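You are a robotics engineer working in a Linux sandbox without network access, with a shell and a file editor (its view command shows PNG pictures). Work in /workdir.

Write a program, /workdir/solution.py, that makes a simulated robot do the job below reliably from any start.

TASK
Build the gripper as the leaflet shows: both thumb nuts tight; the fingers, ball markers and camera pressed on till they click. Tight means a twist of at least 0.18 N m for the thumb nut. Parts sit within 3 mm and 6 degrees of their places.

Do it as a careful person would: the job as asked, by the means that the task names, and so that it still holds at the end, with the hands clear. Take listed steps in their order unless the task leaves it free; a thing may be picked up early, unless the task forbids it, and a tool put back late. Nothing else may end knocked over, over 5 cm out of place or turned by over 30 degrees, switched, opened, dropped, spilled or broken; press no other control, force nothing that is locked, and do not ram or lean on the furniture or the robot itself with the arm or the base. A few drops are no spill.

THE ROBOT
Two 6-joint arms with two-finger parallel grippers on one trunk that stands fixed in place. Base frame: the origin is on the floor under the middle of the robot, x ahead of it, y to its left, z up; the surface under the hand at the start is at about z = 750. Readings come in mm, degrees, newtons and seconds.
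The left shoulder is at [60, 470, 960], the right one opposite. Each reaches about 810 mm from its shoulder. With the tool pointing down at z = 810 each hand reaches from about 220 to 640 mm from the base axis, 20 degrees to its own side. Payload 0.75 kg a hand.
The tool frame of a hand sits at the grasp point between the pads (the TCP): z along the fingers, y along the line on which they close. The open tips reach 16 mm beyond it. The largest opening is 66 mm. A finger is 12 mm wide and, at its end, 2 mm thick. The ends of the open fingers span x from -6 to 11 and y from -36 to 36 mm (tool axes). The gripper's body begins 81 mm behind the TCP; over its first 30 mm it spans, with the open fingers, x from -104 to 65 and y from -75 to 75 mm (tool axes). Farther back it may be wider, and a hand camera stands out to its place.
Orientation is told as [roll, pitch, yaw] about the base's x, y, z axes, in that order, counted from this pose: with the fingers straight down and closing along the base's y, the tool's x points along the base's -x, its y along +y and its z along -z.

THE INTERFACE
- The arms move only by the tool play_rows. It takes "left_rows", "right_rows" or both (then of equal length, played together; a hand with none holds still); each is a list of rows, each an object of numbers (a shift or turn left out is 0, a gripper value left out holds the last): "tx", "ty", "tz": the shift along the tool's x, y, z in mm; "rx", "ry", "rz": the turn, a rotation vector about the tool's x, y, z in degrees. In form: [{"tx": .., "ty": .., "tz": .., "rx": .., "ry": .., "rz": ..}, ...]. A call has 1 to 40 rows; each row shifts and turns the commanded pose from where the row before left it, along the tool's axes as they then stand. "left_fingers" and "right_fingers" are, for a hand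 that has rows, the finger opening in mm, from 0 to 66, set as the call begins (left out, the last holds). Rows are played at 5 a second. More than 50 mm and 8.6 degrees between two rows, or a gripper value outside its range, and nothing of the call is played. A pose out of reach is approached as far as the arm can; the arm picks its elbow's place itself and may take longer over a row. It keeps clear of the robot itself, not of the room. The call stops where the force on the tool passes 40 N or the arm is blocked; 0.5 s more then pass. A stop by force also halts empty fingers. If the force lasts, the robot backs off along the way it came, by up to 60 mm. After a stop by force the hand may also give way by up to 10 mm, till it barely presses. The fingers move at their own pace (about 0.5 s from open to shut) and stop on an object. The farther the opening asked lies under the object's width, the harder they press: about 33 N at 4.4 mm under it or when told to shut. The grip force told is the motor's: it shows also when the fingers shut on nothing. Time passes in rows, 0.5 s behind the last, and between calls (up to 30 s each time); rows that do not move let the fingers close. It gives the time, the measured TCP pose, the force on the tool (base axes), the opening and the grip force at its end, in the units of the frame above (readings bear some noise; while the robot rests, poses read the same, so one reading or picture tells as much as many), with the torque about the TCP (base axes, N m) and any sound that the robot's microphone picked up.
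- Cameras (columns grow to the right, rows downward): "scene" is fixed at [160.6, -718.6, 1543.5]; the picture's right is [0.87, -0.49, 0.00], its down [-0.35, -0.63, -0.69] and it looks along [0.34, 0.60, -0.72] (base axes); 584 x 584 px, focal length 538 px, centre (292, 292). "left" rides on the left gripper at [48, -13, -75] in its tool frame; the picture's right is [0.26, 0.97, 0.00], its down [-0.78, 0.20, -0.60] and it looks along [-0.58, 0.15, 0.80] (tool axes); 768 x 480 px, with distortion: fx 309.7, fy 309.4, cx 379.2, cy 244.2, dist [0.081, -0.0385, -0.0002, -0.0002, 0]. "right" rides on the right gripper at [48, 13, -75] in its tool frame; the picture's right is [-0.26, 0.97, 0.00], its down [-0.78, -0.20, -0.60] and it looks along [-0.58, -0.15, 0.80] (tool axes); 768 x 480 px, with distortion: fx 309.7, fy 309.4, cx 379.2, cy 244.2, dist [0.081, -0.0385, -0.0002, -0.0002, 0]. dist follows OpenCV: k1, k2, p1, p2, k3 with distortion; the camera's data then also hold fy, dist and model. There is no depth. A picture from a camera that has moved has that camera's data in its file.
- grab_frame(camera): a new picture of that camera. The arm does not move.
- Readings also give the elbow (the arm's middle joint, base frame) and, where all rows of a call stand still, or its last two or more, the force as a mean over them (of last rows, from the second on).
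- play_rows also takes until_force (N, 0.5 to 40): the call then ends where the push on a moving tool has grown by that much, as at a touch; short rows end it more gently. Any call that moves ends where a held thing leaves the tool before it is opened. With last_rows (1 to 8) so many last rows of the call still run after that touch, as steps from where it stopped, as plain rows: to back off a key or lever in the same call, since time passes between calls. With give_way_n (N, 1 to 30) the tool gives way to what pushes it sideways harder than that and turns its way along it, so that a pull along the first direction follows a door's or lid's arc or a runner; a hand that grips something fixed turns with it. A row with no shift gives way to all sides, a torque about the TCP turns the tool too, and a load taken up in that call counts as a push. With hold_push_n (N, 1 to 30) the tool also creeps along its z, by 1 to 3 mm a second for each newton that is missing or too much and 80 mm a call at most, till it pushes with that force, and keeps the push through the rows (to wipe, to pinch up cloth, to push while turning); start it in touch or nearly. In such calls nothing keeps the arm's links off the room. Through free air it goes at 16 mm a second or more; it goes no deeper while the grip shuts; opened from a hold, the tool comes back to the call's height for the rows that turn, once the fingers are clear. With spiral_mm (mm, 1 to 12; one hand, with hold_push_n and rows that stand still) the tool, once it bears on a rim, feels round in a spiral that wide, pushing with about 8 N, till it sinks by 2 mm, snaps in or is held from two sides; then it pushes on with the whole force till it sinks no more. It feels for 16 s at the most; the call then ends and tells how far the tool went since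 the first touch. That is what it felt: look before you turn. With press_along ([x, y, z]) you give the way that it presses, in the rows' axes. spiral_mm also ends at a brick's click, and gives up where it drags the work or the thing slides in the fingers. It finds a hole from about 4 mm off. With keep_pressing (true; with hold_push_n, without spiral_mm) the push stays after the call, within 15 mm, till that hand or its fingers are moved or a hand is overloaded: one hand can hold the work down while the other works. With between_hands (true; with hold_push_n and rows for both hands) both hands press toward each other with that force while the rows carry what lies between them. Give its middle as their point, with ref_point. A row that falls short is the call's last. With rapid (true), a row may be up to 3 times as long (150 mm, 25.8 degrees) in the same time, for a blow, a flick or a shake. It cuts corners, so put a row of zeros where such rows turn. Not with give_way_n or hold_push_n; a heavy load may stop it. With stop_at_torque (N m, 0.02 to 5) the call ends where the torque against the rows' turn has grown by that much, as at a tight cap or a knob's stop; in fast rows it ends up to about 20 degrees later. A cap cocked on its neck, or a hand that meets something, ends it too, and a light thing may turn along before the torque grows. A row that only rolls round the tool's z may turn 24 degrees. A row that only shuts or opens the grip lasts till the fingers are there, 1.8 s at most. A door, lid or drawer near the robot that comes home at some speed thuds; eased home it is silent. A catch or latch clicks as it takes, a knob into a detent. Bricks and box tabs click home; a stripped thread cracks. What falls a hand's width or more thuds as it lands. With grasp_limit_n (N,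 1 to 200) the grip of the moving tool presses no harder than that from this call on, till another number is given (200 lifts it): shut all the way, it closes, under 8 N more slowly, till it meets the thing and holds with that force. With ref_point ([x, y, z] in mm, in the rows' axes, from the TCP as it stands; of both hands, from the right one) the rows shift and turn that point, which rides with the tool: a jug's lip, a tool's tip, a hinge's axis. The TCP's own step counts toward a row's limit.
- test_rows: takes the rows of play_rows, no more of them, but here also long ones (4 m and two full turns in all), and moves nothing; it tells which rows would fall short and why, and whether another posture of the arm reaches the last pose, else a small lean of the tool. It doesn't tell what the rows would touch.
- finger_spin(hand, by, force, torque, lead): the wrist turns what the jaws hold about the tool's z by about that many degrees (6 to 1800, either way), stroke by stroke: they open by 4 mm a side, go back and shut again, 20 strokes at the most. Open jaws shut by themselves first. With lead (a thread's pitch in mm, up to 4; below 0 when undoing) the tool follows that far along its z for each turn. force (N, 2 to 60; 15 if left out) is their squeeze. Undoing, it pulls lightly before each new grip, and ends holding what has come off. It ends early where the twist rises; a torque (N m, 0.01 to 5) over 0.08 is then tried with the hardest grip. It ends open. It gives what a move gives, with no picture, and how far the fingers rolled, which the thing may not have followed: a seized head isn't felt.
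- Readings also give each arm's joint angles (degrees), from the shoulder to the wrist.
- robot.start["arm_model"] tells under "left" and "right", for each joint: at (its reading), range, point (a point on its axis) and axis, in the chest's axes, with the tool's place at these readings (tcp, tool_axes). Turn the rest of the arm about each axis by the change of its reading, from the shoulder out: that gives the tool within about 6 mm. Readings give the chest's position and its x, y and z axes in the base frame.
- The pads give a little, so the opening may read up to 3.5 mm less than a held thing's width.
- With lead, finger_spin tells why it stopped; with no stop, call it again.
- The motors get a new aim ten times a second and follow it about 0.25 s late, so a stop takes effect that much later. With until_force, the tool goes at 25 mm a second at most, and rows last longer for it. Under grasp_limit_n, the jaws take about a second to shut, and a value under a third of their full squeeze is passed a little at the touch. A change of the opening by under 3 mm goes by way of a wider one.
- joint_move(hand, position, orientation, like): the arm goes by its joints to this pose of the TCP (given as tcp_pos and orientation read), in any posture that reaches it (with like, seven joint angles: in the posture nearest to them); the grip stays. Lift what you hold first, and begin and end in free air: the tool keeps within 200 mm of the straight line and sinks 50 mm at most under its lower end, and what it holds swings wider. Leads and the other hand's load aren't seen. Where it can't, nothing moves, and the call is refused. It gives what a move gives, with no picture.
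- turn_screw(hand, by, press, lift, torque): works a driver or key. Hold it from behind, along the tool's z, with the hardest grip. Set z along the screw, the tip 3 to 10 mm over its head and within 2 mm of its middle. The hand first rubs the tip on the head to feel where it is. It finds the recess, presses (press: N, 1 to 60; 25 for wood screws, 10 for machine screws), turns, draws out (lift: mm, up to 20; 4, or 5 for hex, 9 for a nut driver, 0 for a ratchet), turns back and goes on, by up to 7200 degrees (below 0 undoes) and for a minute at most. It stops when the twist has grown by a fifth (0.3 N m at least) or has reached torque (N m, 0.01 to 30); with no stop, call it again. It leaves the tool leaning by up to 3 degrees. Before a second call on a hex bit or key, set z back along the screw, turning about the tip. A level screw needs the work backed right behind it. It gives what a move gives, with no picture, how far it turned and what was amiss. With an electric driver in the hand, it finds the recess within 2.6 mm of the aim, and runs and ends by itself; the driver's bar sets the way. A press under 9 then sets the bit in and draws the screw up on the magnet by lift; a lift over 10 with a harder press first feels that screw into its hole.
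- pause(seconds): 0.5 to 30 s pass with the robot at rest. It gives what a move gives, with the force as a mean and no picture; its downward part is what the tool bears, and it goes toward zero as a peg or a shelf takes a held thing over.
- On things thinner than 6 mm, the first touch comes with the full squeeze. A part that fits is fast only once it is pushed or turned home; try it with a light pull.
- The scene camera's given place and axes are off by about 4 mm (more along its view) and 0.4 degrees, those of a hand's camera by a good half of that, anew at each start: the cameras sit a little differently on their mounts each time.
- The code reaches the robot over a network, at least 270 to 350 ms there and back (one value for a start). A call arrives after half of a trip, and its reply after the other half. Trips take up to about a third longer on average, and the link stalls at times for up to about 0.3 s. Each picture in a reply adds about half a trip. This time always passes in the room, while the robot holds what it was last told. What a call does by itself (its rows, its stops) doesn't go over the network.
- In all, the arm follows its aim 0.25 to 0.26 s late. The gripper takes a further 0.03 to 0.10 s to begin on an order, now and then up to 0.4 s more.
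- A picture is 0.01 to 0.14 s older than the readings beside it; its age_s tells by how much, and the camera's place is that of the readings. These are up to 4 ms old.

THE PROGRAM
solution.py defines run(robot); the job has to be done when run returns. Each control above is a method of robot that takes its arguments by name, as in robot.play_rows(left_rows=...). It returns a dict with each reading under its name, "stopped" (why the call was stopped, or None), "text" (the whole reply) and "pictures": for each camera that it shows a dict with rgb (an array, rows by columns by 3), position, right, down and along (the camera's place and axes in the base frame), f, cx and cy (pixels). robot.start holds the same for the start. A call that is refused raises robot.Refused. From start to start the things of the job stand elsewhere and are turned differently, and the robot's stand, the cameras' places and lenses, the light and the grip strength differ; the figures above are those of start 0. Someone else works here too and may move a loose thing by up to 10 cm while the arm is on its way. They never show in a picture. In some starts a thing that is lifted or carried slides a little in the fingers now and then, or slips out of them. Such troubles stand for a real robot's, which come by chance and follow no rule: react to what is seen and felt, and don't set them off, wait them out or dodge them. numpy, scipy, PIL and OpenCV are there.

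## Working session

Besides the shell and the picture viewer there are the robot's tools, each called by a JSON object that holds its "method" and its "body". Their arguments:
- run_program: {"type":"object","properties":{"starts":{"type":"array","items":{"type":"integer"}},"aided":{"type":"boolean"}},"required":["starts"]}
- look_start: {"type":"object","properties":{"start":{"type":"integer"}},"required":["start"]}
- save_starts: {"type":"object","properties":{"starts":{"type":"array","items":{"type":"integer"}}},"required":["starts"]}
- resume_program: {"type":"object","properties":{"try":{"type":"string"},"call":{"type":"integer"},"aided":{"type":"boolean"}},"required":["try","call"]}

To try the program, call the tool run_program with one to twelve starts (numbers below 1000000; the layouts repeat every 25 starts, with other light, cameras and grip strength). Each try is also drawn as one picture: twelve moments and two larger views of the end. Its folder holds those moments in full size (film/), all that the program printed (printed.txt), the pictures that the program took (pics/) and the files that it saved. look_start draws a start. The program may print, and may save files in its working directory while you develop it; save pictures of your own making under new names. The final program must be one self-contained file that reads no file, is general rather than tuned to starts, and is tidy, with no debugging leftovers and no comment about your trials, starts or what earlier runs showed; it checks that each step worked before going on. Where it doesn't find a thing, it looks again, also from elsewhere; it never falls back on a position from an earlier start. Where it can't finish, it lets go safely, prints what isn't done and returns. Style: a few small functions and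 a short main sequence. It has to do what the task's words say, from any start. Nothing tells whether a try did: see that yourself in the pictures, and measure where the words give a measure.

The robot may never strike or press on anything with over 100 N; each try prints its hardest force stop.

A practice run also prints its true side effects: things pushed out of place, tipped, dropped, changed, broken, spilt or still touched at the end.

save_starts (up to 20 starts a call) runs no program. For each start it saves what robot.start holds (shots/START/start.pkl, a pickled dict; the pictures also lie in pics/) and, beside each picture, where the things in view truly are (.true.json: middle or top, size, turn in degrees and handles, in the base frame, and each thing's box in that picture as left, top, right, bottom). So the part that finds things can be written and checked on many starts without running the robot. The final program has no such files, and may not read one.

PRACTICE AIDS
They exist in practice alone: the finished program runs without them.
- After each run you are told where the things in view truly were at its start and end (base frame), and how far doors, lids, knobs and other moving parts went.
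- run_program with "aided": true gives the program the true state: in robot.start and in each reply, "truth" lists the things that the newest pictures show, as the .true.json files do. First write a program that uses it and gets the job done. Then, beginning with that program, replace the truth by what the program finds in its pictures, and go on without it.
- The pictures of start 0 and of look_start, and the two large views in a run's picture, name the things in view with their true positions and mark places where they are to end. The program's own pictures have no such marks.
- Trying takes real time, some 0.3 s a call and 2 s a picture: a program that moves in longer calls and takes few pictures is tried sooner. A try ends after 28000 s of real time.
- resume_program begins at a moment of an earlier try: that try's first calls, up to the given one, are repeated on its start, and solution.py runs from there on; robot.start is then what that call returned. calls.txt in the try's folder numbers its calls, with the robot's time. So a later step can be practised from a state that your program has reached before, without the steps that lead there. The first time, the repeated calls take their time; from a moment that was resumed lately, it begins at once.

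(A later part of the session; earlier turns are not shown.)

```bash
cd /workdir && cat src/k_build.py src/l_main.py
```

```text
# ---------------------------------------------------------------- building

PITCH, THREAD = 1.0, 5.9  # mm that a nut sinks in one turn, and in all before it can get tight
STROKE = 142.0            # degrees that the wrist rolls either way
FIRM, TIGHT = 0.1, 0.25   # N m
DROOP = shift(y=-6) @ turn(x=4.5) @ shift(y=6)  # how a rack tips in its slot under a finger's weight


def dipped(step, aside, height, share=1.0):
    """A pose of the part in its seat's axes: its first corner this far inside and above its place, with this share of its lean."""
    if step.lean is None:
        return shift(z=height)
    corner = step.kind.shape.low
    return shift(*corner + (aside, aside, height)) @ turn(*np.multiply(step.lean, share)) @ shift(*-corner)


def line_up(bench, arm, step, place):
    """Bring the held part over its place, just clear of it. Gives the seat's pose."""
    go(bench, arm, bench.gauge.base @ place @ dipped(step, 2, step.rise + 16) @ inv(arm.load.pose))
    for k in range(4):
        seat = base_in(bench, arm, check_load(arm)) @ place
        goal, points = seat @ dipped(step, 2, step.rise + 4) @ inv(arm.load.pose), apply(arm.load.pose, key_points(step.kind))
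        log("  line", round(miss(arm, goal, points), 2), twist(inv(goal) @ arm.pose))  #LOG
        if k == 3 or k and miss(arm, goal, points) < 0.6 + 0.4 * k and gap_between(arm.pose, goal)[0] < 3:
            return seat
        creep(arm, goal, (0, 0, -1), points, 0.8, 2)


def sight_seat(bench, arm, place, seat):
    """Measure the held part and the base anew. Gives the seat's pose."""
    shot = take_shot(arm)
    measure_load(arm, shot, others=hiding(bench.assembly(), [seat[:3, 3]]))
    base = measure_base(bench, arm, shot)
    return seat if base is None else base @ place


def height_over(arm, seat):
    """How far the higher end of the held part is above its seat."""
    return apply(inv(seat) @ arm.pose @ arm.load.pose, key_points(arm.load.kind))[:, 2].max()


def bear(arm, seat, force, radius=0.0):
    """Press the held part toward its seat with about this force, circling out to this radius, and ease off again."""
    off = twist(inv(seat) @ arm.pose @ arm.load.pose)
    level = shift(z=off[2]) @ turn(*off[3:5] * arm.load.kind.long * bool(radius))
    radii = [radius * min(1, k / 14) for k in range(22 if radius else 5)] + [0]
    circle = [shift(*apply(turn(z=50 * k), (out, 0, 0))) @ turn(z=0.7 * out * math.sin(1.4 * k)) for k, out in enumerate(radii)]
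    extra = np.outer(np.minimum(1, np.arange(1, len(circle) + 1) / 4), give(arm.side, arm.q, seat[:3, 3], np.array([0, 0, -force])))
    arm.follow([joints_for(arm.side, seat @ pose @ level @ inv(arm.load.pose)) for pose in circle], extra=extra)
    log("  bear", force, radius, twist(inv(seat) @ arm.pose @ arm.load.pose), arm.reply[arm.side + "_force"], arm.clicked)  #LOG
    if force > 5:
        arm.play([arm.command - extra[-1] * share for share in (0.5, 0.9)] if not arm.astray else [arm.command])


def lean_in(arm, step, seat):
    """Start the held part into its pocket: one corner first, then against the walls, then upright."""
    stops = [(2, step.depth - 5, 1), (-2.5, step.depth - 6, 1), (-2.5, step.depth - 7, 0), (0, 1, 0)]
    poses = [arm.pose] + [seat @ dipped(step, *stop) @ inv(arm.load.pose) for stop in stops]
    arm.follow([q for a, b in zip(poses, poses[1:]) for q in arm.line(b, 1.3, a, 2)])
    log("  entered", twist(inv(seat) @ arm.pose @ arm.load.pose), arm.reply[arm.side + "_force"], arm.clicked)  #LOG


def peck(arm, step, seat):
    """Start the held part onto its pegs with light dips, each aimed against the miss of the one before."""
    aim = seat
    for _ in range(3):
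        top, bottom = (aim @ shift(z=step.depth + height) @ inv(arm.load.pose) for height in (4, -6))
        arm.follow(arm.line(top, 2.2) + arm.line(bottom, 1.8, top) + [joints_for(arm.side, bottom)])
        off = twist(inv(seat) @ arm.pose @ arm.load.pose)
        log("  peck", off, arm.reply[arm.side + "_force"], arm.clicked)  #LOG
        if height_over(arm, seat) < step.depth - 3:
            return
        aim = aim @ shift(*-0.5 * off[:2]) @ turn(z=-0.5 * off[5])


def enter(bench, arm, step, place):
    """Start the held part into its place. Gives the seat's pose, and whether the part has begun to go in."""
    seat = line_up(bench, arm, step, place)
    if step.finish == "screw":
        arm.slide(seat @ shift(z=step.depth - 3) @ inv(arm.load.pose), 1.5)
    else:
        (lean_in if step.lean else peck)(arm, step, seat)
    for radius in (0,) if step.host else (2.5, 4, 0):  # circling would drag a sliding host along
        seat = sight_seat(bench, arm, place, seat)
        log("  at", twist(inv(seat) @ arm.pose @ arm.load.pose))  #LOG
        begun = arm.clicked or started(step, seat, arm.pose @ arm.load.pose, 1.4 if step.finish == "screw" else 4)
        if begun or not radius:
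            return seat, begun
        bear(arm, seat, 2.5, radius)


def push_home(bench, arm, step, place, seat):
    """Slide the held part on as far as it goes, and press it where it catches or has to click. True once it is home."""
    height, overhang = np.inf, max(0, -apply(inv(arm.load.pose), (1.5, 0, 16))[2])  # tips that reach below it land first
    for force, radius in ((5, 0), (5, 2.5), (9, 0), (14, 0), (0, 0)) if step.finish else ((4, 0), (4, 2.5), (4, 3.5), (0, 0)):
        if not arm.clicked and height_over(arm, seat) < height - 2.5:
            arm.slide(seat @ shift(z=overhang - 1) @ inv(arm.load.pose), 2.5)
            log("  lowered", twist(inv(seat) @ arm.pose @ arm.load.pose), arm.reply[arm.side + "_force"], arm.clicked)  #LOG
        if not arm.clicked:
            seat = sight_seat(bench, arm, place, seat)
        height = height_over(arm, seat)
        log("  height", round(height, 1))  #LOG
        if step.finish and not force and abs(height) < 1.5:  # pressed hard and fully down: the click went unheard
            arm.clicked = True
        if arm.clicked or not step.finish and -4 < height < min(overhang + (1.7 if force else 4.5), 9):
            return True
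        if height < -4:
            break
        if force and (force < 6 or height < 7):
            bear(arm, seat, force, radius)
    return False


def wrist_angle(side, q):
    """The wrist's roll, counted the way that tightens a nut."""
    return -SIDES[side] * q[5]


def roll(arm, aim, angle, fingers=None, **options):
    """Set the fingers, then roll the wrist to this angle while the other joints keep the commands `aim`. False if it was stopped."""
    start, end = arm.command[5], -SIDES[arm.side] * angle
    angles = [start] * 2 * (fingers is not None) + list(np.linspace(start, end, int(abs(end - start) / 23) + 2))
    return arm.play([np.r_[aim[:5], last] for last in angles], fingers, **options)


def wind_back(arm, aim, seat):
    """Let go of the nut, roll back and see that the jaws stand round it. Gives the commands that keep them there."""
    roll(arm, aim, -STROKE, 44)
    goal = seat @ shift(z=22) @ DOWN
    goal = goal @ turn(z=twist(inv(goal) @ arm.pose)[5])
    off = twist(inv(goal) @ arm.pose)
    log("  back", off)  #LOG
    if norm(off[:2]) > 1.6 or abs(off[2]) > 2:
        creep(arm, goal, (0, 0, -1), np.zeros((1, 3)), 1)
    return arm.command


def tighten(arm, aim, drag):
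    """Turn on in steps, bearing down so that the base stays put, and read the twist less the wrist's drag.

    True once the nut is tight, False if it or the base slips first, and None at the end of the stroke.
    """
    aim, twists, firm = aim + give(arm.side, arm.q, arm.pose[:3, 3], np.array([0, 0, -5])), [0], True
    while (angle := wrist_angle(arm.side, arm.command)) < STROKE + 15 * firm:
        roll(arm, aim, angle + (4 if firm else 16))
        twists.append(arm.reply[arm.side + "_ft_torque"][2] - drag)
        firm = twists[-1] > FIRM
        log("  tighten", round(angle), round(twists[-1], 2), round(drag, 2), arm.gap, arm.pose[:3, 3])  #LOG
        if arm.gap < 20 or sum(value > FIRM for value in twists) > 12:
            return False
        if min(twists[-2:]) >= TIGHT or sum(twists[-5:]) >= 4.3 * TIGHT:
            return True


def screw_down(arm, seat, thread):
    """Turn the held nut down its post: briskly for so many mm of thread, then feeling for the twist. True once it is tight."""
    aim, brisk, drags, arm.load = arm.command, 360 * thread / PITCH, [0.12, 0.12], None
    for _ in range(12):
        start = wrist_angle(arm.side, arm.command)
        free = roll(arm, aim, min(STROKE, start + max(brisk, 5)), 0, stop_at_torque=0.3)
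        log("  stroke", free, round(brisk), (inv(seat) @ arm.pose)[:3, 3], arm.gap, arm.reply[arm.side + "_ft_torque"])  #LOG
        if free and start + brisk > STROKE and arm.gap > 20:
            drags.append(np.clip(arm.reply[arm.side + "_ft_torque"][2], 0.05, 0.25))
        elif (tight := tighten(arm, aim, np.mean(drags))) is not None:
            return tight
        brisk -= wrist_angle(arm.side, arm.command) - start
        aim = wind_back(arm, aim, seat)
    return False


def sight_host(bench, arm, step):
    """Measure where the sliding part that is to carry a step's part stands in its slot."""
    host, peg = step.host, apply(step.place, (0, 0, 4))
    for swing in (0, 60, -60):
        shot = look(bench, arm, apply(bench.seat_of(step), (0, 0, 8)), 170, 0.65, swing)
        base = shot and measure_base(bench, arm, shot)
        if base is not None:
            seat = base @ host.place
            others = [(shape, base @ place) for shape, place in bench.members() if place is not bench.built[host]] + held(arm)
            pose, match, _ = best_fit(shot, [(host.kind.shape, np.eye(4))], belief(seat, 12, 0.7, 0.4, 1.2, 0.3, 0.7), others,
                                      spans=(3, 2), starts=[seat @ shift(x) for x in range(-14, 15, 2)])
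            shown = (outline(shot, host.kind.shape, pose, others)[0][:, 2] > peg[2]).sum()
            log("  host", round(match, 2), shown, apply(inv(seat) @ pose, peg) - peg, truth_of(host, host.place))  #LOG
            keep(shot, "host", [(host.kind.shape, pose)])  #LOG
            if match > 0.4 and shown > 10:
                bench.built[host] = host.place @ shift(*(apply(inv(seat) @ pose, peg) - peg)[:2])
                return


def insert(bench, arm, step, place):
    """Bring the held part home in its place. False if it is on its thread but not tight."""
    for attempt in range(3 if step.kind.long else 5):
        if step.host and attempt:
            sight_host(bench, arm, step)
            place = bench.place_of(step)
        seat, arm.clicked = bench.gauge.base @ place, False
        resumed = started(step, seat, arm.pose @ arm.load.pose, 6)
        seat, begun = (seat, True) if resumed else enter(bench, arm, step, place)
        if begun and step.finish == "screw":
            return screw_down(arm, seat, height_over(arm, seat) - 2.5 if resumed else THREAD)
        if begun and push_home(bench, arm, step, place, seat):
            return True
        arm.slide(shift(z=step.rise + 14 - (arm.pose @ arm.load.pose - seat)[2, 3]) @ arm.pose, 5)
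    raise Trouble("it does not go in")


def fit_in_place(bench, arm, shot, step, place):
    """How well a shot shows a step's part at about this place, and its pose in the axes of that place."""
    base = base_in(bench, arm, shot)
    others = [(shape, base @ other) for shape, other in bench.members() if other is not place]
    pose, match, _ = best_fit(shot, [(step.kind.shape, np.eye(4))], belief(base @ place, 1.5, 1.5, 1.5, 1.5, 1.5, 2), others, 6)
    log("  seat", step.kind.name, round(match, 2), twist(inv(base @ place) @ pose), truth_of(step, place))  #LOG
    keep(shot, "seat", [(step.kind.shape, pose)])  #LOG
    return match * min(1, 0.35 + 0.8 * colour_match(shot, step.kind.shape, pose, others)), inv(base @ place) @ pose


def check_seat(bench, arm, step, place):
    """Look, from several sides if need be, whether a part sits in its place; count it as built only if it does."""
    bench.built[step] = place
    arm.set_fingers(66)
    for swing in (None, 40, -40):
        with contextlib.suppress(Trouble):
            if bench.base_lost and not step.kind.long:
                find_base(bench)
            shot = take_shot(arm) if swing is None else look(bench, arm, apply(bench.gauge.base @ place, step.kind.shape.middle), 190, 0.6, swing)
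            match, pose = fit_in_place(bench, arm, shot, step, place) if shot else (0, None)
            if match > 0.42 and max(np.divide(Thing(step.kind, pose).off(np.eye(4)), (2.8, 5))) < 1:
                return
    del bench.built[step]
    bench.base_lost = False  # the search for the part looks at the base anyway
    raise Trouble("it does not sit in its place")


def plan_aside(bench, thing, sides):
    """A plan to stand a part on a free spot of the table, in easy reach of one of these arms."""
    return plan_carry(thing, free_spots(bench, thing, sides), bench.things(thing), 60, 150, rough=True)


def plans_for(bench, thing, steps, movable):
    """Plans for a part as (cost, plan, step): straight to its place, or (with no step) to where it is easier to take."""
    things, plans = bench.things(thing), []
    seats = [(0, bench.seat_of(step) @ same) for step in steps for same in alike(thing.kind)]
    direct = plan_carry(thing, seats, things, 12, 0 if steps[0].finish == "screw" else 60)
    if direct:
        plans.append((direct.cost, direct, min(steps, key=lambda step: norm((bench.seat_of(step) - direct.goal)[:3, 3]))))
    if movable and (not direct or direct.cost > 9):
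        straight = [grasp for grasp in grasps_of(thing.kind) if grasp.pitch == 0]
        sides = [side for side in SIDES if any(put_pose(side, grasp, seats, things, 12)[0] < 6 for grasp in straight)]
        aside = plan_aside(bench, thing, sides or SIDES)
        plans += [(aside.cost + 7 + 4 * bench.moves, aside, None)] if aside else []
    thing.sure = thing.sure and bool(plans)
    return plans


def choose(bench, kind):
    """The best plan for a part of this kind, and its step; no step if the plan only moves it, or a part that is in its way."""
    parts, steps, movable = locate(bench, kind), bench.open_steps(kind), True
    for thing, step in itertools.product(parts, steps):
        if started(step, bench.seat_of(step), thing.pose):
            parts, steps, movable = [thing], [step], step.finish != "screw"
    plans = [plan for thing in parts for plan in plans_for(bench, thing, steps, movable)]
    log("plans", [(round(c, 1), d and STEPS.index(d), p.side, p.grasp.pitch, p.grasp.width, p.grasp.opening, p.thing.middle.round().tolist(), p.thing.upright) for c, p, d in plans])  #LOG
    if plans:
        return min(plans, key=lambda item: item[0])[1:]
    for other in sorted(bench.loose, key=lambda other: norm(other.middle - parts[0].middle)):
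        if other.sure and norm(other.middle - parts[0].middle) < 130 and (plan := plan_aside(bench, other, SIDES)):
            return plan, None
    raise Trouble("there is no way to take it")


def take(bench, plan, step):
    """Take the part for a step, and leave it where it is if it has begun to go in. Gives its place on the base."""
    arm, seat = bench.arms[plan.side], bench.seat_of(step)
    way_round = inv(seat) @ plan.goal
    if started(step, seat, plan.thing.pose):
        grip(bench, plan)
        way_round = min(alike(step.kind), key=lambda same: gap_between(seat @ same, arm.pose @ arm.load.pose)[1])
        return bench.place_of(step) @ way_round
    if step.host:
        sight_host(bench, arm, step)
    elif step.kind.long:  # measure the base from where the part will hide it
        go(bench, arm, shift(z=step.rise + 16) @ plan.goal @ plan.grasp.tool, plan.grasp.opening)
        base_in(bench, arm, take_shot(arm))
    pick(bench, plan)
    if step.finish == "screw":  # begin with the wrist wound back
        way_round = min(alike(NUT), key=lambda same: abs(wrist_angle(arm.side, joints_for(arm.side, seat @ same @ inv(arm.load.pose))) + 90))
    return bench.place_of(step) @ way_round


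def build(bench, kind):
    """Bring a part of this kind to its place, or nearer to it. True once it sits there."""
    plan, step = choose(bench, kind)
    arm = bench.arms[plan.side]
    if step is None:
        pick(bench, plan)
        put_down(bench, arm, plan.goal)
        bench.moves += 1
        return False
    place = take(bench, plan, step)
    home = insert(bench, arm, step, place)
    retreat(arm, plan.grasp.release)
    bench.lost_at = apply(bench.gauge.base, place[:3, 3])
    if not home:
        bench.loose.append(Thing(kind, base_in(bench, arm, take_shot(arm)) @ place @ shift(z=3), 0.7))
        raise Trouble("it does not get tight")
    if step.finish != "click":
        check_seat(bench, arm, step, place)
    elif not arm.clicked:
        raise Trouble("it came off again")
    elif step.host:
        bench.built[step.host] = bench.built[step.host] @ DROOP
        place = bench.place_of(step)
    bench.built[step], bench.lost_at, bench.moves = place, None, 0
    return True


# ---------------------------------------------------------------- the job

PATIENCE = 750.0  # seconds after which no new attempt at a step is begun


def persist(bench, name, action):
    """Repeat an action till it has worked, tidying up after each trouble."""
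    deadline = bench.clock() + PATIENCE
    for attempt in itertools.takewhile(lambda _: bench.clock() < deadline, range(15)):
        try:
            free_hands(bench)
            if bench.base_lost:
                find_base(bench)
            if action(attempt):
                return
        except (Trouble, bench.robot.Refused) as trouble:
            print(f"The {name}: {trouble}.")
            log("TROUBLE", name, trouble)  #LOG
    raise Trouble(f"gave up on the {name}")


def finish(bench):
    """Let go, take the hands clear and tell what is not done."""
    for action in (free_hands, free_hands, *(functools.partial(travel, arm=arm, goal=park_pose(side)) for side, arm in bench.arms.items())):
        try:
            action(bench)
        except (Trouble, bench.robot.Refused) as trouble:
            print(f"While clearing the hands: {trouble}.")
    missing = [step.kind.name for step in STEPS if step not in bench.built]
    print("Not done: " + ", ".join(missing) + "." if missing else "The gripper is built.")


def run(robot):
    bench = Bench(robot)
    try:
        persist(bench, "table", lambda _: survey(bench))
        persist(bench, "base", lambda attempt: bring_base_near(bench, attempt))
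        for step in STEPS:
            persist(bench, step.kind.name, lambda _: build(bench, step.kind))
    except Trouble as trouble:
        print(f"Stopped: {trouble}.")
    finish(bench)
```

```bash
cd /workdir && cat src/c_parts.py src/h_plan.py
```

```text
# ---------------------------------------------------------------- the parts (z = 0 is each one's underside)


def base_shape():
    shape = Shape(4)
    shape.box((-105, 105), (-60, 60), (0, 10), "metal", 2.3, weight=0.6, foot=0.6)
    for k in (-1, 1):
        shape.box((75 * k - 9.65, 75 * k + 9.65), (-27.7, 27.7), (10, 43.5), "black", 1)
        shape.peg(75 * k, 0, (43.5, 75), 2.85, 2, "metal")
        shape.rod(50 * k, 47, (10, 13.2), 8.95, "black")
        shape.peg(50 * k, 47, (13.2, 24.5), 3.5, 2.65, "metal")
        for y, out_x, out_y, in_x, in_y in ((0, 17.7, 17.7, 14.8, 14.8), (23.45, 28.4, 5.05, 25.5, 2.15)):
            shape.box((-out_x, out_x), sorted((y + k * in_y, y + k * out_y)), (10, 20.5), "black")
            shape.box(sorted((k * in_x, k * out_x)), (y - in_y, y + in_y), (10, 20.5), "black")
    shape.box((-9, 9), (-55, -37), (10, 27.9), "black", 1)
    shape.square_peg(0, -46, (27.9, 42), 5.15, 3.55, "metal")
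    return shape.finish()


def motor_shape():
    shape = Shape(2)
    shape.box((-14.1, 14.1), (-14.1, 14.1), (0, 31.6), "metal", 1.5, spots=False)
    shape.rod(0, 0, (31.6, 32.6), 8, "metal", 0.6)
    shape.peg(0, 0, (32.6, 52.6), 4.16, 3, "metal")
    for side in (turn(z=angle) for angle in (0, 90, 180, 270)):
        for z, up in ((7.6, -1), (25, 1)):
            shape.line(*apply(side, [(14.1, -12, z), (14.1, 12, z)]), side[:3, 0], (0, 0, up), 0, "black", 1, RIM)
        for y, z in itertools.product((-8, 0, 8), (12, 20)):
            shape.spot(apply(side, (14.1, y, z)), side[:3, 0], "black")
    return shape.finish()


def board_shape():
    shape = Shape()
    shape.box((-25, 25), (-1.5, 1.5), (0, 30), "green")
    return shape.finish()


def deck_shape():
    shape = Shape(4)
    shape.box((-85, 85), (-28, 28), (0, 6.2), "blue")
    for k in (-1, 1):
        shape.box(sorted((50.1 * k, 85 * k)), (-28, 28), (6.2, 17), "blue")
        shape.box((-50.1, 50.1), sorted((24.35 * k, 28 * k)), (6.2, 17), "blue")
        shape.box(sorted((17.3 * k, 50.1 * k)), (-9.05, 9.05), (6.2, 17), "blue")
        shape.hole(75 * k, 0, 17, 3.7, "metal")
    shape.hole(0, 0, 6.2, 5.2, "metal")
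    shape.finish()
    shape.edges[(np.abs(shape.edges[:, :2]) < (60, 26)).all(1), 13] = PAINTS.index("metal")
    return shape


def pinion_shape():
    shape = Shape(1.5)
    shape.rod(0, 0, (0, 10.5), 11.9, "brass", 0.2)
    shape.rod(0, 0, (10.5, 23.8), 6.9, "brass", foot=0.3)
    shape.hole(0, 0, 23.8, 4.2, "metal")
    shape.finish()
    shape.edges[shape.edges[:, 2] > 10.6, 13] = PAINTS.index("metal")
    return shape


def rack_shape():
    shape = Shape()
    shape.box((-30, 30), (-5.5, 5.6), (0, 10), "white", foot=0.4)
    shape.edges = [edge for edge in shape.edges if edge[1] > -5 or abs(edge[3]) < 0.5]
    shape.box((-25.6, -14.4), (-5.6, 5.6), (10, 25.8), "white", 0.5)
    shape.square_peg(-20, 0, (25.8, 41.3), 4, 3, "white")
    for x in np.arange(-27.2, 28, 3.9):
        shape.line((x - 1, -8.1, 10), (x + 1, -8.1, 10), (0, 0, 1), (0, -1, 0), 0, "white", 0.7)
        shape.line((x + 1, -5.5, 10), (x + 2.9, -5.5, 10), (0, 0, 1), (0, -1, 0), 0, "white", 0.7, RIM)
        for k in (-1, 1):
            shape.line((x + k, -8.1, 10), (x + k, -5.5, 10), (0, 0, 1), (k, 0, 0), 0, "white", 0.7, RIM)
    shape.finish()
    shape.spots[shape.spots[:, 5] == 0, 6] = PAINTS.index("metal")  # its sides lie in the shade
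    return shape


def cover_shape():
    shape = Shape(4)
    shape.box((-85, 85), (-28, 28), (0, 7), "metal")
    shape.hole(0, 0, 7, 7.7, "metal")
    for k in (-1, 1):
        shape.hole(75 * k, 0, 7, 3.65, "metal")
        shape.window(sorted((9 * k, 47 * k)), sorted((-10.15 * k, -24.55 * k)), 7, "metal")
    return shape.finish()


def nut_shape():
    shape = Shape(2)
    shape.rod(0, 0, (0, 4), 7, "brass", 0)
    shape.rod(0, 0, (4, 14), 12.5, "brass")
    shape.hole(0, 0, 14, 3.25, "metal")
    shape.hole(0, 0, 0, 3.25, "metal", up=-1)
    return shape.finish()


def finger_shape():
    shape = Shape()
    shape.box((-8, 8), (-27, 8), (0, 22), "orange", 0.5)
    shape.box((-6, 6), (-27, -7.6), (22, 62), "orange", 1)
    shape.box((6, 8.3), (-26.3, -8.3), (37, 61.3), "black", 0.5)
    return shape.finish()


def marker_shape():
    shape = Shape()
    shape.rod(0, 0, (0, 30), 7.85, "black", foot=0.3)
    shape.rod(0, 0, (30, 37), 2.5, "black", 0.5, top=0)
    shape.ball(43, 7.9, "white")
    return shape.finish()


def camera_shape():
    shape = Shape()
    shape.box((-16.9, 16.9), (-11.95, 11.95), (0, 29.8), "red", 1)
    shape.rod(0, 0, (29.8, 36), 7.8, "black")
    shape.hole(0, 0, 36, 5.45, "metal")
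    return shape.finish()


def leaflet_shape():
    """The leaflet's sheet and the prop behind it; z is toward the reader."""
    shape = Shape(100)
    for depth, low, high in ((20, 0, 297), (80, -20, 170), (160, -60, 80)):
        shape.box((-210, 210), (max(low, 0), high), (-depth, 0), "white", spots=False)
    return shape.finish()


class Kind:
    """A sort of part.

    turns: how often it looks the same in a full turn (0: it is round). grips: (point, closing way, width).
    falls: turns that bring it to its other ways of lying. wobble: how far (mm, degrees) it may lie off the bare table.
    """

    def __init__(self, name, shape, paint, turns, grips, falls=(), wobble=(2.5, 0.7)):
        self.name, self.shape, self.paint, self.turns = name, shape, paint, turns
        self.grips, self.falls, self.wobble = grips, falls, wobble
        self.long = shape.size > 100
        self.spacing, self.detail = (80, 85) if self.long else (45, 55)
        self.yields = ((0,), (0, -5, 5, -10, 10)) if self.long else ((0, -12, 12, -24, 24), (0, -8, 8))


SIDEWAYS, ENDWAYS, ASLANT = [(90, 0, 0), (-90, 0, 0)], [(0, 90, 0), (0, -90, 0)], [(17, 0, 0)]
BASE = Kind("base", base_shape(), "black", 1, [((0, 0, 19.5), 0, 35.4), ((0, 5.4, 19.5), 90, 46.2)], wobble=(1, 0.5))
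MOTOR = Kind("motor", motor_shape(), "black", 4, [((0, 0, 22), 0, 28)], SIDEWAYS[:1])
BOARD = Kind("driver board", board_shape(), "green", 2, [((0, 0, 22), 0, 50)], SIDEWAYS[:1], (4, 3))
DECK = Kind("deck", deck_shape(), "blue", 2, [((0, 0, 11), 90, 56)], ASLANT + SIDEWAYS[:1], (11, 8))
PINION = Kind("pinion", pinion_shape(), "brass", 0, [((0, 0, 21.5), 0, 14), ((0, 0, 6), 0, 23.8)], [(90, 0, 0), (110, 0, 0), (180, 0, 0)])
RACK = Kind("rack", rack_shape(), "white", 1, [((-20, 0, 22.5), 90, 11.5), ((-20, 0, 22.5), 0, 11)], SIDEWAYS)
COVER = Kind("cover", cover_shape(), "metal", 2, [((0, 0, 2), 90, 56)], ASLANT + [(0, 22, 0)], (13, 5))
NUT = Kind("thumb nut", nut_shape(), "brass", 0, [((0, 1.5, 11), 0, 25)], SIDEWAYS[:1])
FINGER = Kind("finger", finger_shape(), "orange", 1,
              [((0, -1, 18), 0, 16), ((1.15, -17.3, 48), 0, 14.3), ((0, -17.3, 42), 90, 19.4)], SIDEWAYS[:1] + ENDWAYS)
MARKER = Kind("ball marker", marker_shape(), "black", 0, [((0, 0, 23), 0, 16)], SIDEWAYS[:1])
CAMERA = Kind("camera", camera_shape(), "red", 2, [((0, 0, 22), 0, 34), ((0, 0, 22), 90, 24)], SIDEWAYS[:1] + ENDWAYS[:1])
PARTS = (MOTOR, BOARD, DECK, PINION, RACK, COVER, NUT, FINGER, MARKER, CAMERA)
LEAFLET = Kind("leaflet", leaflet_shape(), "white", 1, [])
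LEAFLET_PRINT = [(-200, 73, 270, 290), (60, 182, 8, 72), (-85, 0, 18, 70), (-190, -135, 12, 60),
                 *[(u - 30, u + 30, v - 22, v + 22) for u in range(-160, 161, 80) for v in (128, 218)]]


class Step:
    """One part of the leaflet: its place on the base, how deep it slides on, and from how high it must come.

    lean: the turn that dips one corner into a pocket that has no chamfer. finish: "click" or "screw".
    host: the step of a sliding part that carries this one; the place is then counted from that part.
    """

    def __init__(self, kind, place, depth, rise=0.0, lean=None, finish=None, host=None):
        self.kind, self.place, self.depth, self.rise = kind, place, depth, max(depth, rise)
        self.lean, self.finish, self.host = lean, finish, host


HALVES = (turn(z=0), turn(z=180))
RACK_STEPS = [Step(RACK, half @ shift(-8, 17.5, 50), 11) for half in HALVES]
STEPS = [Step(MOTOR, shift(z=10), 10.5, lean=(5.5, -5.5)),
         Step(BOARD, shift(0, 23.45, 10), 10.5, lean=(6, -3.5)),
         Step(DECK, shift(z=44), 31),
         Step(PINION, shift(z=50), 12.6),
         *RACK_STEPS,
         Step(COVER, shift(z=61), 14, 30),
         *[Step(NUT, half @ shift(75, 0, 68), 7, finish="screw") for half in HALVES],
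         *[Step(FINGER, shift(-20, 0, 26), 15, finish="click", host=rack) for rack in RACK_STEPS],
         *[Step(MARKER, shift(x, 47, 13.2), 11.5, finish="click") for x in (-50, 50)],
         Step(CAMERA, shift(0, -46, 28), 14, finish="click")]


# ---------------------------------------------------------------- planning


def clearance(balls, things):
    """The least gap between balls (x, y, z, radius) and things."""
    least = 40.0
    for thing in things:
        shape, local = thing.shape, apply(inv(thing.pose), balls[:, :3])
        near = (np.abs(local - shape.middle) - (shape.high - shape.middle)).max(1) - balls[:, 3] < least
        if near.any():
            least = min(least, (shape.distances(local[near]) - balls[near, 3]).min())
    return least


def placed(pose, balls):
    return np.c_[apply(pose, balls[:, :3]), balls[:, 3]]


def balls_of(thing):
    edges = thing.shape.edges[::len(thing.shape.edges) // 80 + 1]
    return placed(thing.pose, np.r_[edges[:, [0, 1, 2, 12]], np.pad(corners_of(thing.shape), ((0, 0), (0, 1)))])


def arm_balls(arm):
    return hand_balls(66) if arm.load is None else np.r_[hand_balls(round(arm.gap)), balls_of(arm.load)]


def lowest(balls):
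    return (balls[:, 2] - balls[:, 3]).min()


def tilt_of(tool):
    return acos(-tool[2, 2])


def cheapest(options, more):
    """The least (cost, option), where `more` gives each option's further cost, which is slow to reckon."""
    best = np.inf, None
    for cost, option in sorted(options, key=lambda item: item[0]):
        if cost >= best[0]:
            break
        best = min(best, (cost + more(option), option), key=lambda item: item[0])
    return best


class Grasp:
    """A way to hold a part: `tool` is the tool's pose in the part's axes."""

    def __init__(self, point, way, width, pitch, back, slack, cost):
        self.tool = shift(*point) @ turn(z=way - 90) @ DOWN @ turn(y=pitch) @ shift(*-PAD) @ shift(z=-back)
        self.width, self.pitch, self.cost = width, pitch, cost + 0.4 * back + (20 - slack) / 4
        self.opening, self.release = min(66, width + slack), min(66, width + 8)


@functools.cache
def grasps_of(kind):
    grasps = []
    for (rank, (point, way, width)), half, pitch, back, slack in itertools.product(
            enumerate(kind.grips), (0, 180) if kind.turns == 1 else (0,), range(-150, 151, 10), (0, 2.5, 5, 7), (20, 9)):
        grasp = Grasp(point, way + half, width, pitch, back, slack, 0.5 * rank)
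        touch = min(14.7, 9 + back) if kind is COVER else 14.7  # the tips may reach past the thin cover
        tips = apply(grasp.tool, [(1.5, side * (width / 2 - 1.5), touch) for side in (-1, 1)])
        end_on = kind is MARKER and 0 < pitch < 40  # the camera would see nothing but the white ball
        if kind.shape.inside(tips).all() and not end_on:
            shut, ajar = (clearance(placed(grasp.tool, hand_balls(width + more)), [Thing(kind, np.eye(4))]) for more in (0, 6))
            grasp.cost += crowding(max(0, ajar), 3)
            grasps += [grasp] * bool(shut > -1)
    return grasps


def room_cost(side, tool, opening, things, floor):
    """The cost of the things and the table that crowd the hand at this pose and on its way there."""
    balls = hand_balls(opening) + np.outer(16 - hand_balls(opening)[:, 2], (0, 0, 0, 0.05))
    cost = crowding(lowest(placed(tool, balls)) - floor, 2.5) + strain(side, tool @ shift(z=-APPROACH)) / 3
    if cost == np.inf:
        return cost
    return cost + crowding(min(clearance(placed(tool @ shift(z=-back), balls), things) for back in (0, 20, 45)), 9)


def pick_pose(side, thing, grasp, things, rough):
    """The cheapest (cost, tool pose) to take a thing with this grasp. Closing jaws may turn the thing a little into line."""
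    kind, options = thing.kind, []
    slants = [(0, 0)] if not kind.turns and thing.upright else itertools.product(kind.yields[0], kind.yields[1] + (-18, 18, -25, 25) * rough)
    for (yaw, roll), same in itertools.product(slants, alike(kind)):
        tool = thing.pose @ same @ grasp.tool
        if tool[2, 2] < -0.2:
            pad, across = apply(tool, PAD), np.cross(tool[:3, 1], (0, 0, 1))
            tool = shift(*pad) @ turn(z=yaw) @ turn(*roll * across) @ shift(*-pad) @ tool
            cost = (yaw / 10) ** 2 + (roll / 5) ** 2 + (tilt_of(tool) / 35) ** 2 + (tool[2, 1] / 0.25) ** 2
            options.append((cost + strain(side, tool) + 8 * sum(max(np.divide(gap_between(tool, old), (12, 20))) < 1 for old in thing.missed), tool))
    heights = apply(thing.pose, corners_of(thing.shape))[:, 2]
    floor = min(heights.min(), TABLE + 4) - 4 * (np.ptp(heights) < 10)  # for a flat thing the tips may bear on the table
    return cheapest(options, lambda tool: room_cost(side, tool, grasp.opening, things, floor)
                    + crowding(clearance(placed(tool, hand_balls(grasp.opening)), [thing]), 2.5))


def put_pose(side, grasp, poses, things, lean):
    """The cheapest (cost, pose) of these (cost, pose) for a held part. `lean` is the hand's tilt that costs one."""
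    options = [(cost + strain(side, pose @ grasp.tool) + (grasp.pitch / lean) ** 2, pose) for cost, pose in poses]
    return cheapest(options, lambda pose: room_cost(side, pose @ grasp.tool, grasp.release, things, TABLE))


class Carry:
    """A plan to take a thing and to put it down at `goal`."""

    def __init__(self, side, thing, grasp):
        self.side, self.thing, self.grasp = side, thing, grasp
        self.cost, self.tool, self.goal = np.inf, None, None


def plan_carry(thing, goals, things, lean, most, through=(), rough=False):
    """The cheapest way for either arm to bring a thing to one of the goals, a list of (cost, pose).

    The hand is pitched by `most` degrees at the most. If it is `rough`, the thing may end askew in the jaws.
    """
    def rest_of(plan):
        cost, plan.tool = pick_pose(plan.side, thing, plan.grasp, things, rough)
        if cost < np.inf:
            more, plan.goal = put_pose(plan.side, plan.grasp, goals, things, lean)
            cost += more - (plan.grasp.pitch / lean) ** 2 + max((strain(plan.side, pose @ plan.grasp.tool) for pose in through), default=0)
        return cost

    sides = [side for side in SIDES if norm(thing.middle - shoulder(side)) < 830]
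    cost, plan = cheapest([(grasp.cost + (grasp.pitch / lean) ** 2, Carry(side, thing, grasp))
                           for side in sides for grasp in grasps_of(thing.kind) if abs(grasp.pitch) <= most], rest_of)
    if plan:
        plan.cost = cost
    return plan


def base_costs(places, points):
    """For places of the base (x, y, yaw), the cost of coming near these points or the table's edge."""
    x, y, yaw = np.moveaxis(places.astype(np.float32)[..., None], -2, 0)
    cos, sin, right, ahead = np.cos(np.radians(yaw)), np.sin(np.radians(yaw)), points[:, 0] - x, points[:, 1] - y
    gap = np.maximum(np.abs(cos * right + sin * ahead) - BASE.shape.high[0], np.abs(cos * ahead - sin * right) - BASE.shape.high[1]).min(-1)
    near_edge = (x - np.abs(cos) * BASE.shape.high[0] - np.abs(sin) * BASE.shape.high[1])[..., 0]
    return ((30 - gap).clip(0) / 8) ** 2 + ((222 - near_edge).clip(0) / 12) ** 2


def work_cost(places):
    """How hard it is for both arms to work on the base at these places (x, y, yaw): too far off, or a marker too near the trunk."""
    along = np.stack([np.cos(np.radians(places[..., 2])), np.sin(np.radians(places[..., 2]))], -1)
    spans = [np.linalg.norm(places[..., :2] + k * along - shoulder(side)[:2], axis=-1) for side, k in (("left", 0), ("right", 75), ("right", -75))]
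    nearest = places[..., 0] - 50 * np.abs(along[..., 0]) - 47 * along[..., 1]
    return sum(((span - 545).clip(0) / 12) ** 2 for span in spans) + ((242 - nearest).clip(0) / 9) ** 2


def plan_slide(base, things, seed):
    """Poses along which the base can slide between the parts to a good place for the work; none if it is in one."""
    points = np.concatenate([distant(balls_of(thing)[:, :2], 12) for thing in things if norm(thing.middle[:2] - (400, 20)) < 450]).astype(np.float32)
    random, start = np.random.default_rng(seed), np.r_[base[:2, 3], heading(base[:3, 0])]
    if work_cost(start) < 6:
        return []
    best, spread = np.linspace(start, (290, -30, start[2] + wrap(70 - start[2], 180)), 4), np.array([[0, 0, 0], [70, 70, 45], [70, 70, 45], [15, 20, 20]])
    for scale in (1, 1, 0.7, 0.5, 0.3, 0.15):
        stops = best + scale * spread * random.normal(size=(500, 4, 3)) * random.random((500, 1, 1))
        places = np.concatenate([np.linspace(stops[:, k], stops[:, k + 1], 9) for k in range(3)])
        crowd = base_costs(places, points)
        length = np.linalg.norm(np.diff(stops, axis=1), axis=2).sum(1)
        best = stops[np.argmin(crowd.max(0) + crowd.mean(0) + crowd[-1] + work_cost(stops[:, 3]) + length / 100)]
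    log("slide", best.ravel(), base_costs(np.concatenate([np.linspace(best[k], best[k + 1], 4) for k in range(3)]), points))  #LOG
    places = [np.linspace(a, b, int(max(norm((b - a)[:2]) / 9, abs(b - a)[2] / 3)) + 2)[1:] for a, b in zip(best, best[1:])]
    return [shift(x, y, base[2, 3]) @ turn(z=yaw) for x, y, yaw in np.concatenate(places)]


def raised(side, tool, height):
    """The pose that much higher, drawn in where the arm would not reach it."""
    tool = shift(z=max(0, height)) @ tool
    wrist = wrist_of(side, tool)
    spare = math.sqrt(max(0, REACH ** 2 - wrist[2] ** 2)) / norm(wrist[:2])
    return shift(*wrist[:2] * min(0, spare - 1)) @ tool if height > 0 else tool


def within_limits(path):
    """Joint angles made continuous from the first on, and held within the joints' ranges."""
    return list(np.unwrap(path, period=360, axis=0).clip(LIMITS[0] - 2, LIMITS[1] + 2))


def route(arm, goal, things):
    """Joint angles that lead up, over the things and down to the goal."""
    balls, start, routes = arm_balls(arm), arm.pose, []
    near = norm((goal - start)[:2, 3]) < 70 and gap_between(start, goal)[1] < 30
    for height in (0,) * near + (95, 130, 165, 210):
        up, over = (raised(arm.side, tool, TABLE + height - lowest(placed(tool, balls))) for tool in (start, goal))
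        rise = within_limits([arm.q] + arm.line(up, 25))[1:]
        *descent, last = within_limits([joints_for(arm.side, goal)] + arm.line(over, 16, goal))
        count = int(max(gap_between(up, over)[0] / 28, np.abs(last - rise[-1]).max() / 5.5)) + 2
        middle = [rise[-1] + (last - rise[-1]) * (1 - math.cos(math.pi * (k + 1) / count)) / 2 for k in range(count)]
        swept = [placed(tool_at(arm.side, q), balls) for q in middle]
        gap = min(min(clearance(points, things), lowest(points) - TABLE - height + 40) for points in swept)
        routes.append((gap, rise + middle + descent[::-1]))
        if gap > (22 if height else 4):
            break
    return max(routes, key=lambda item: item[0])[1]
```

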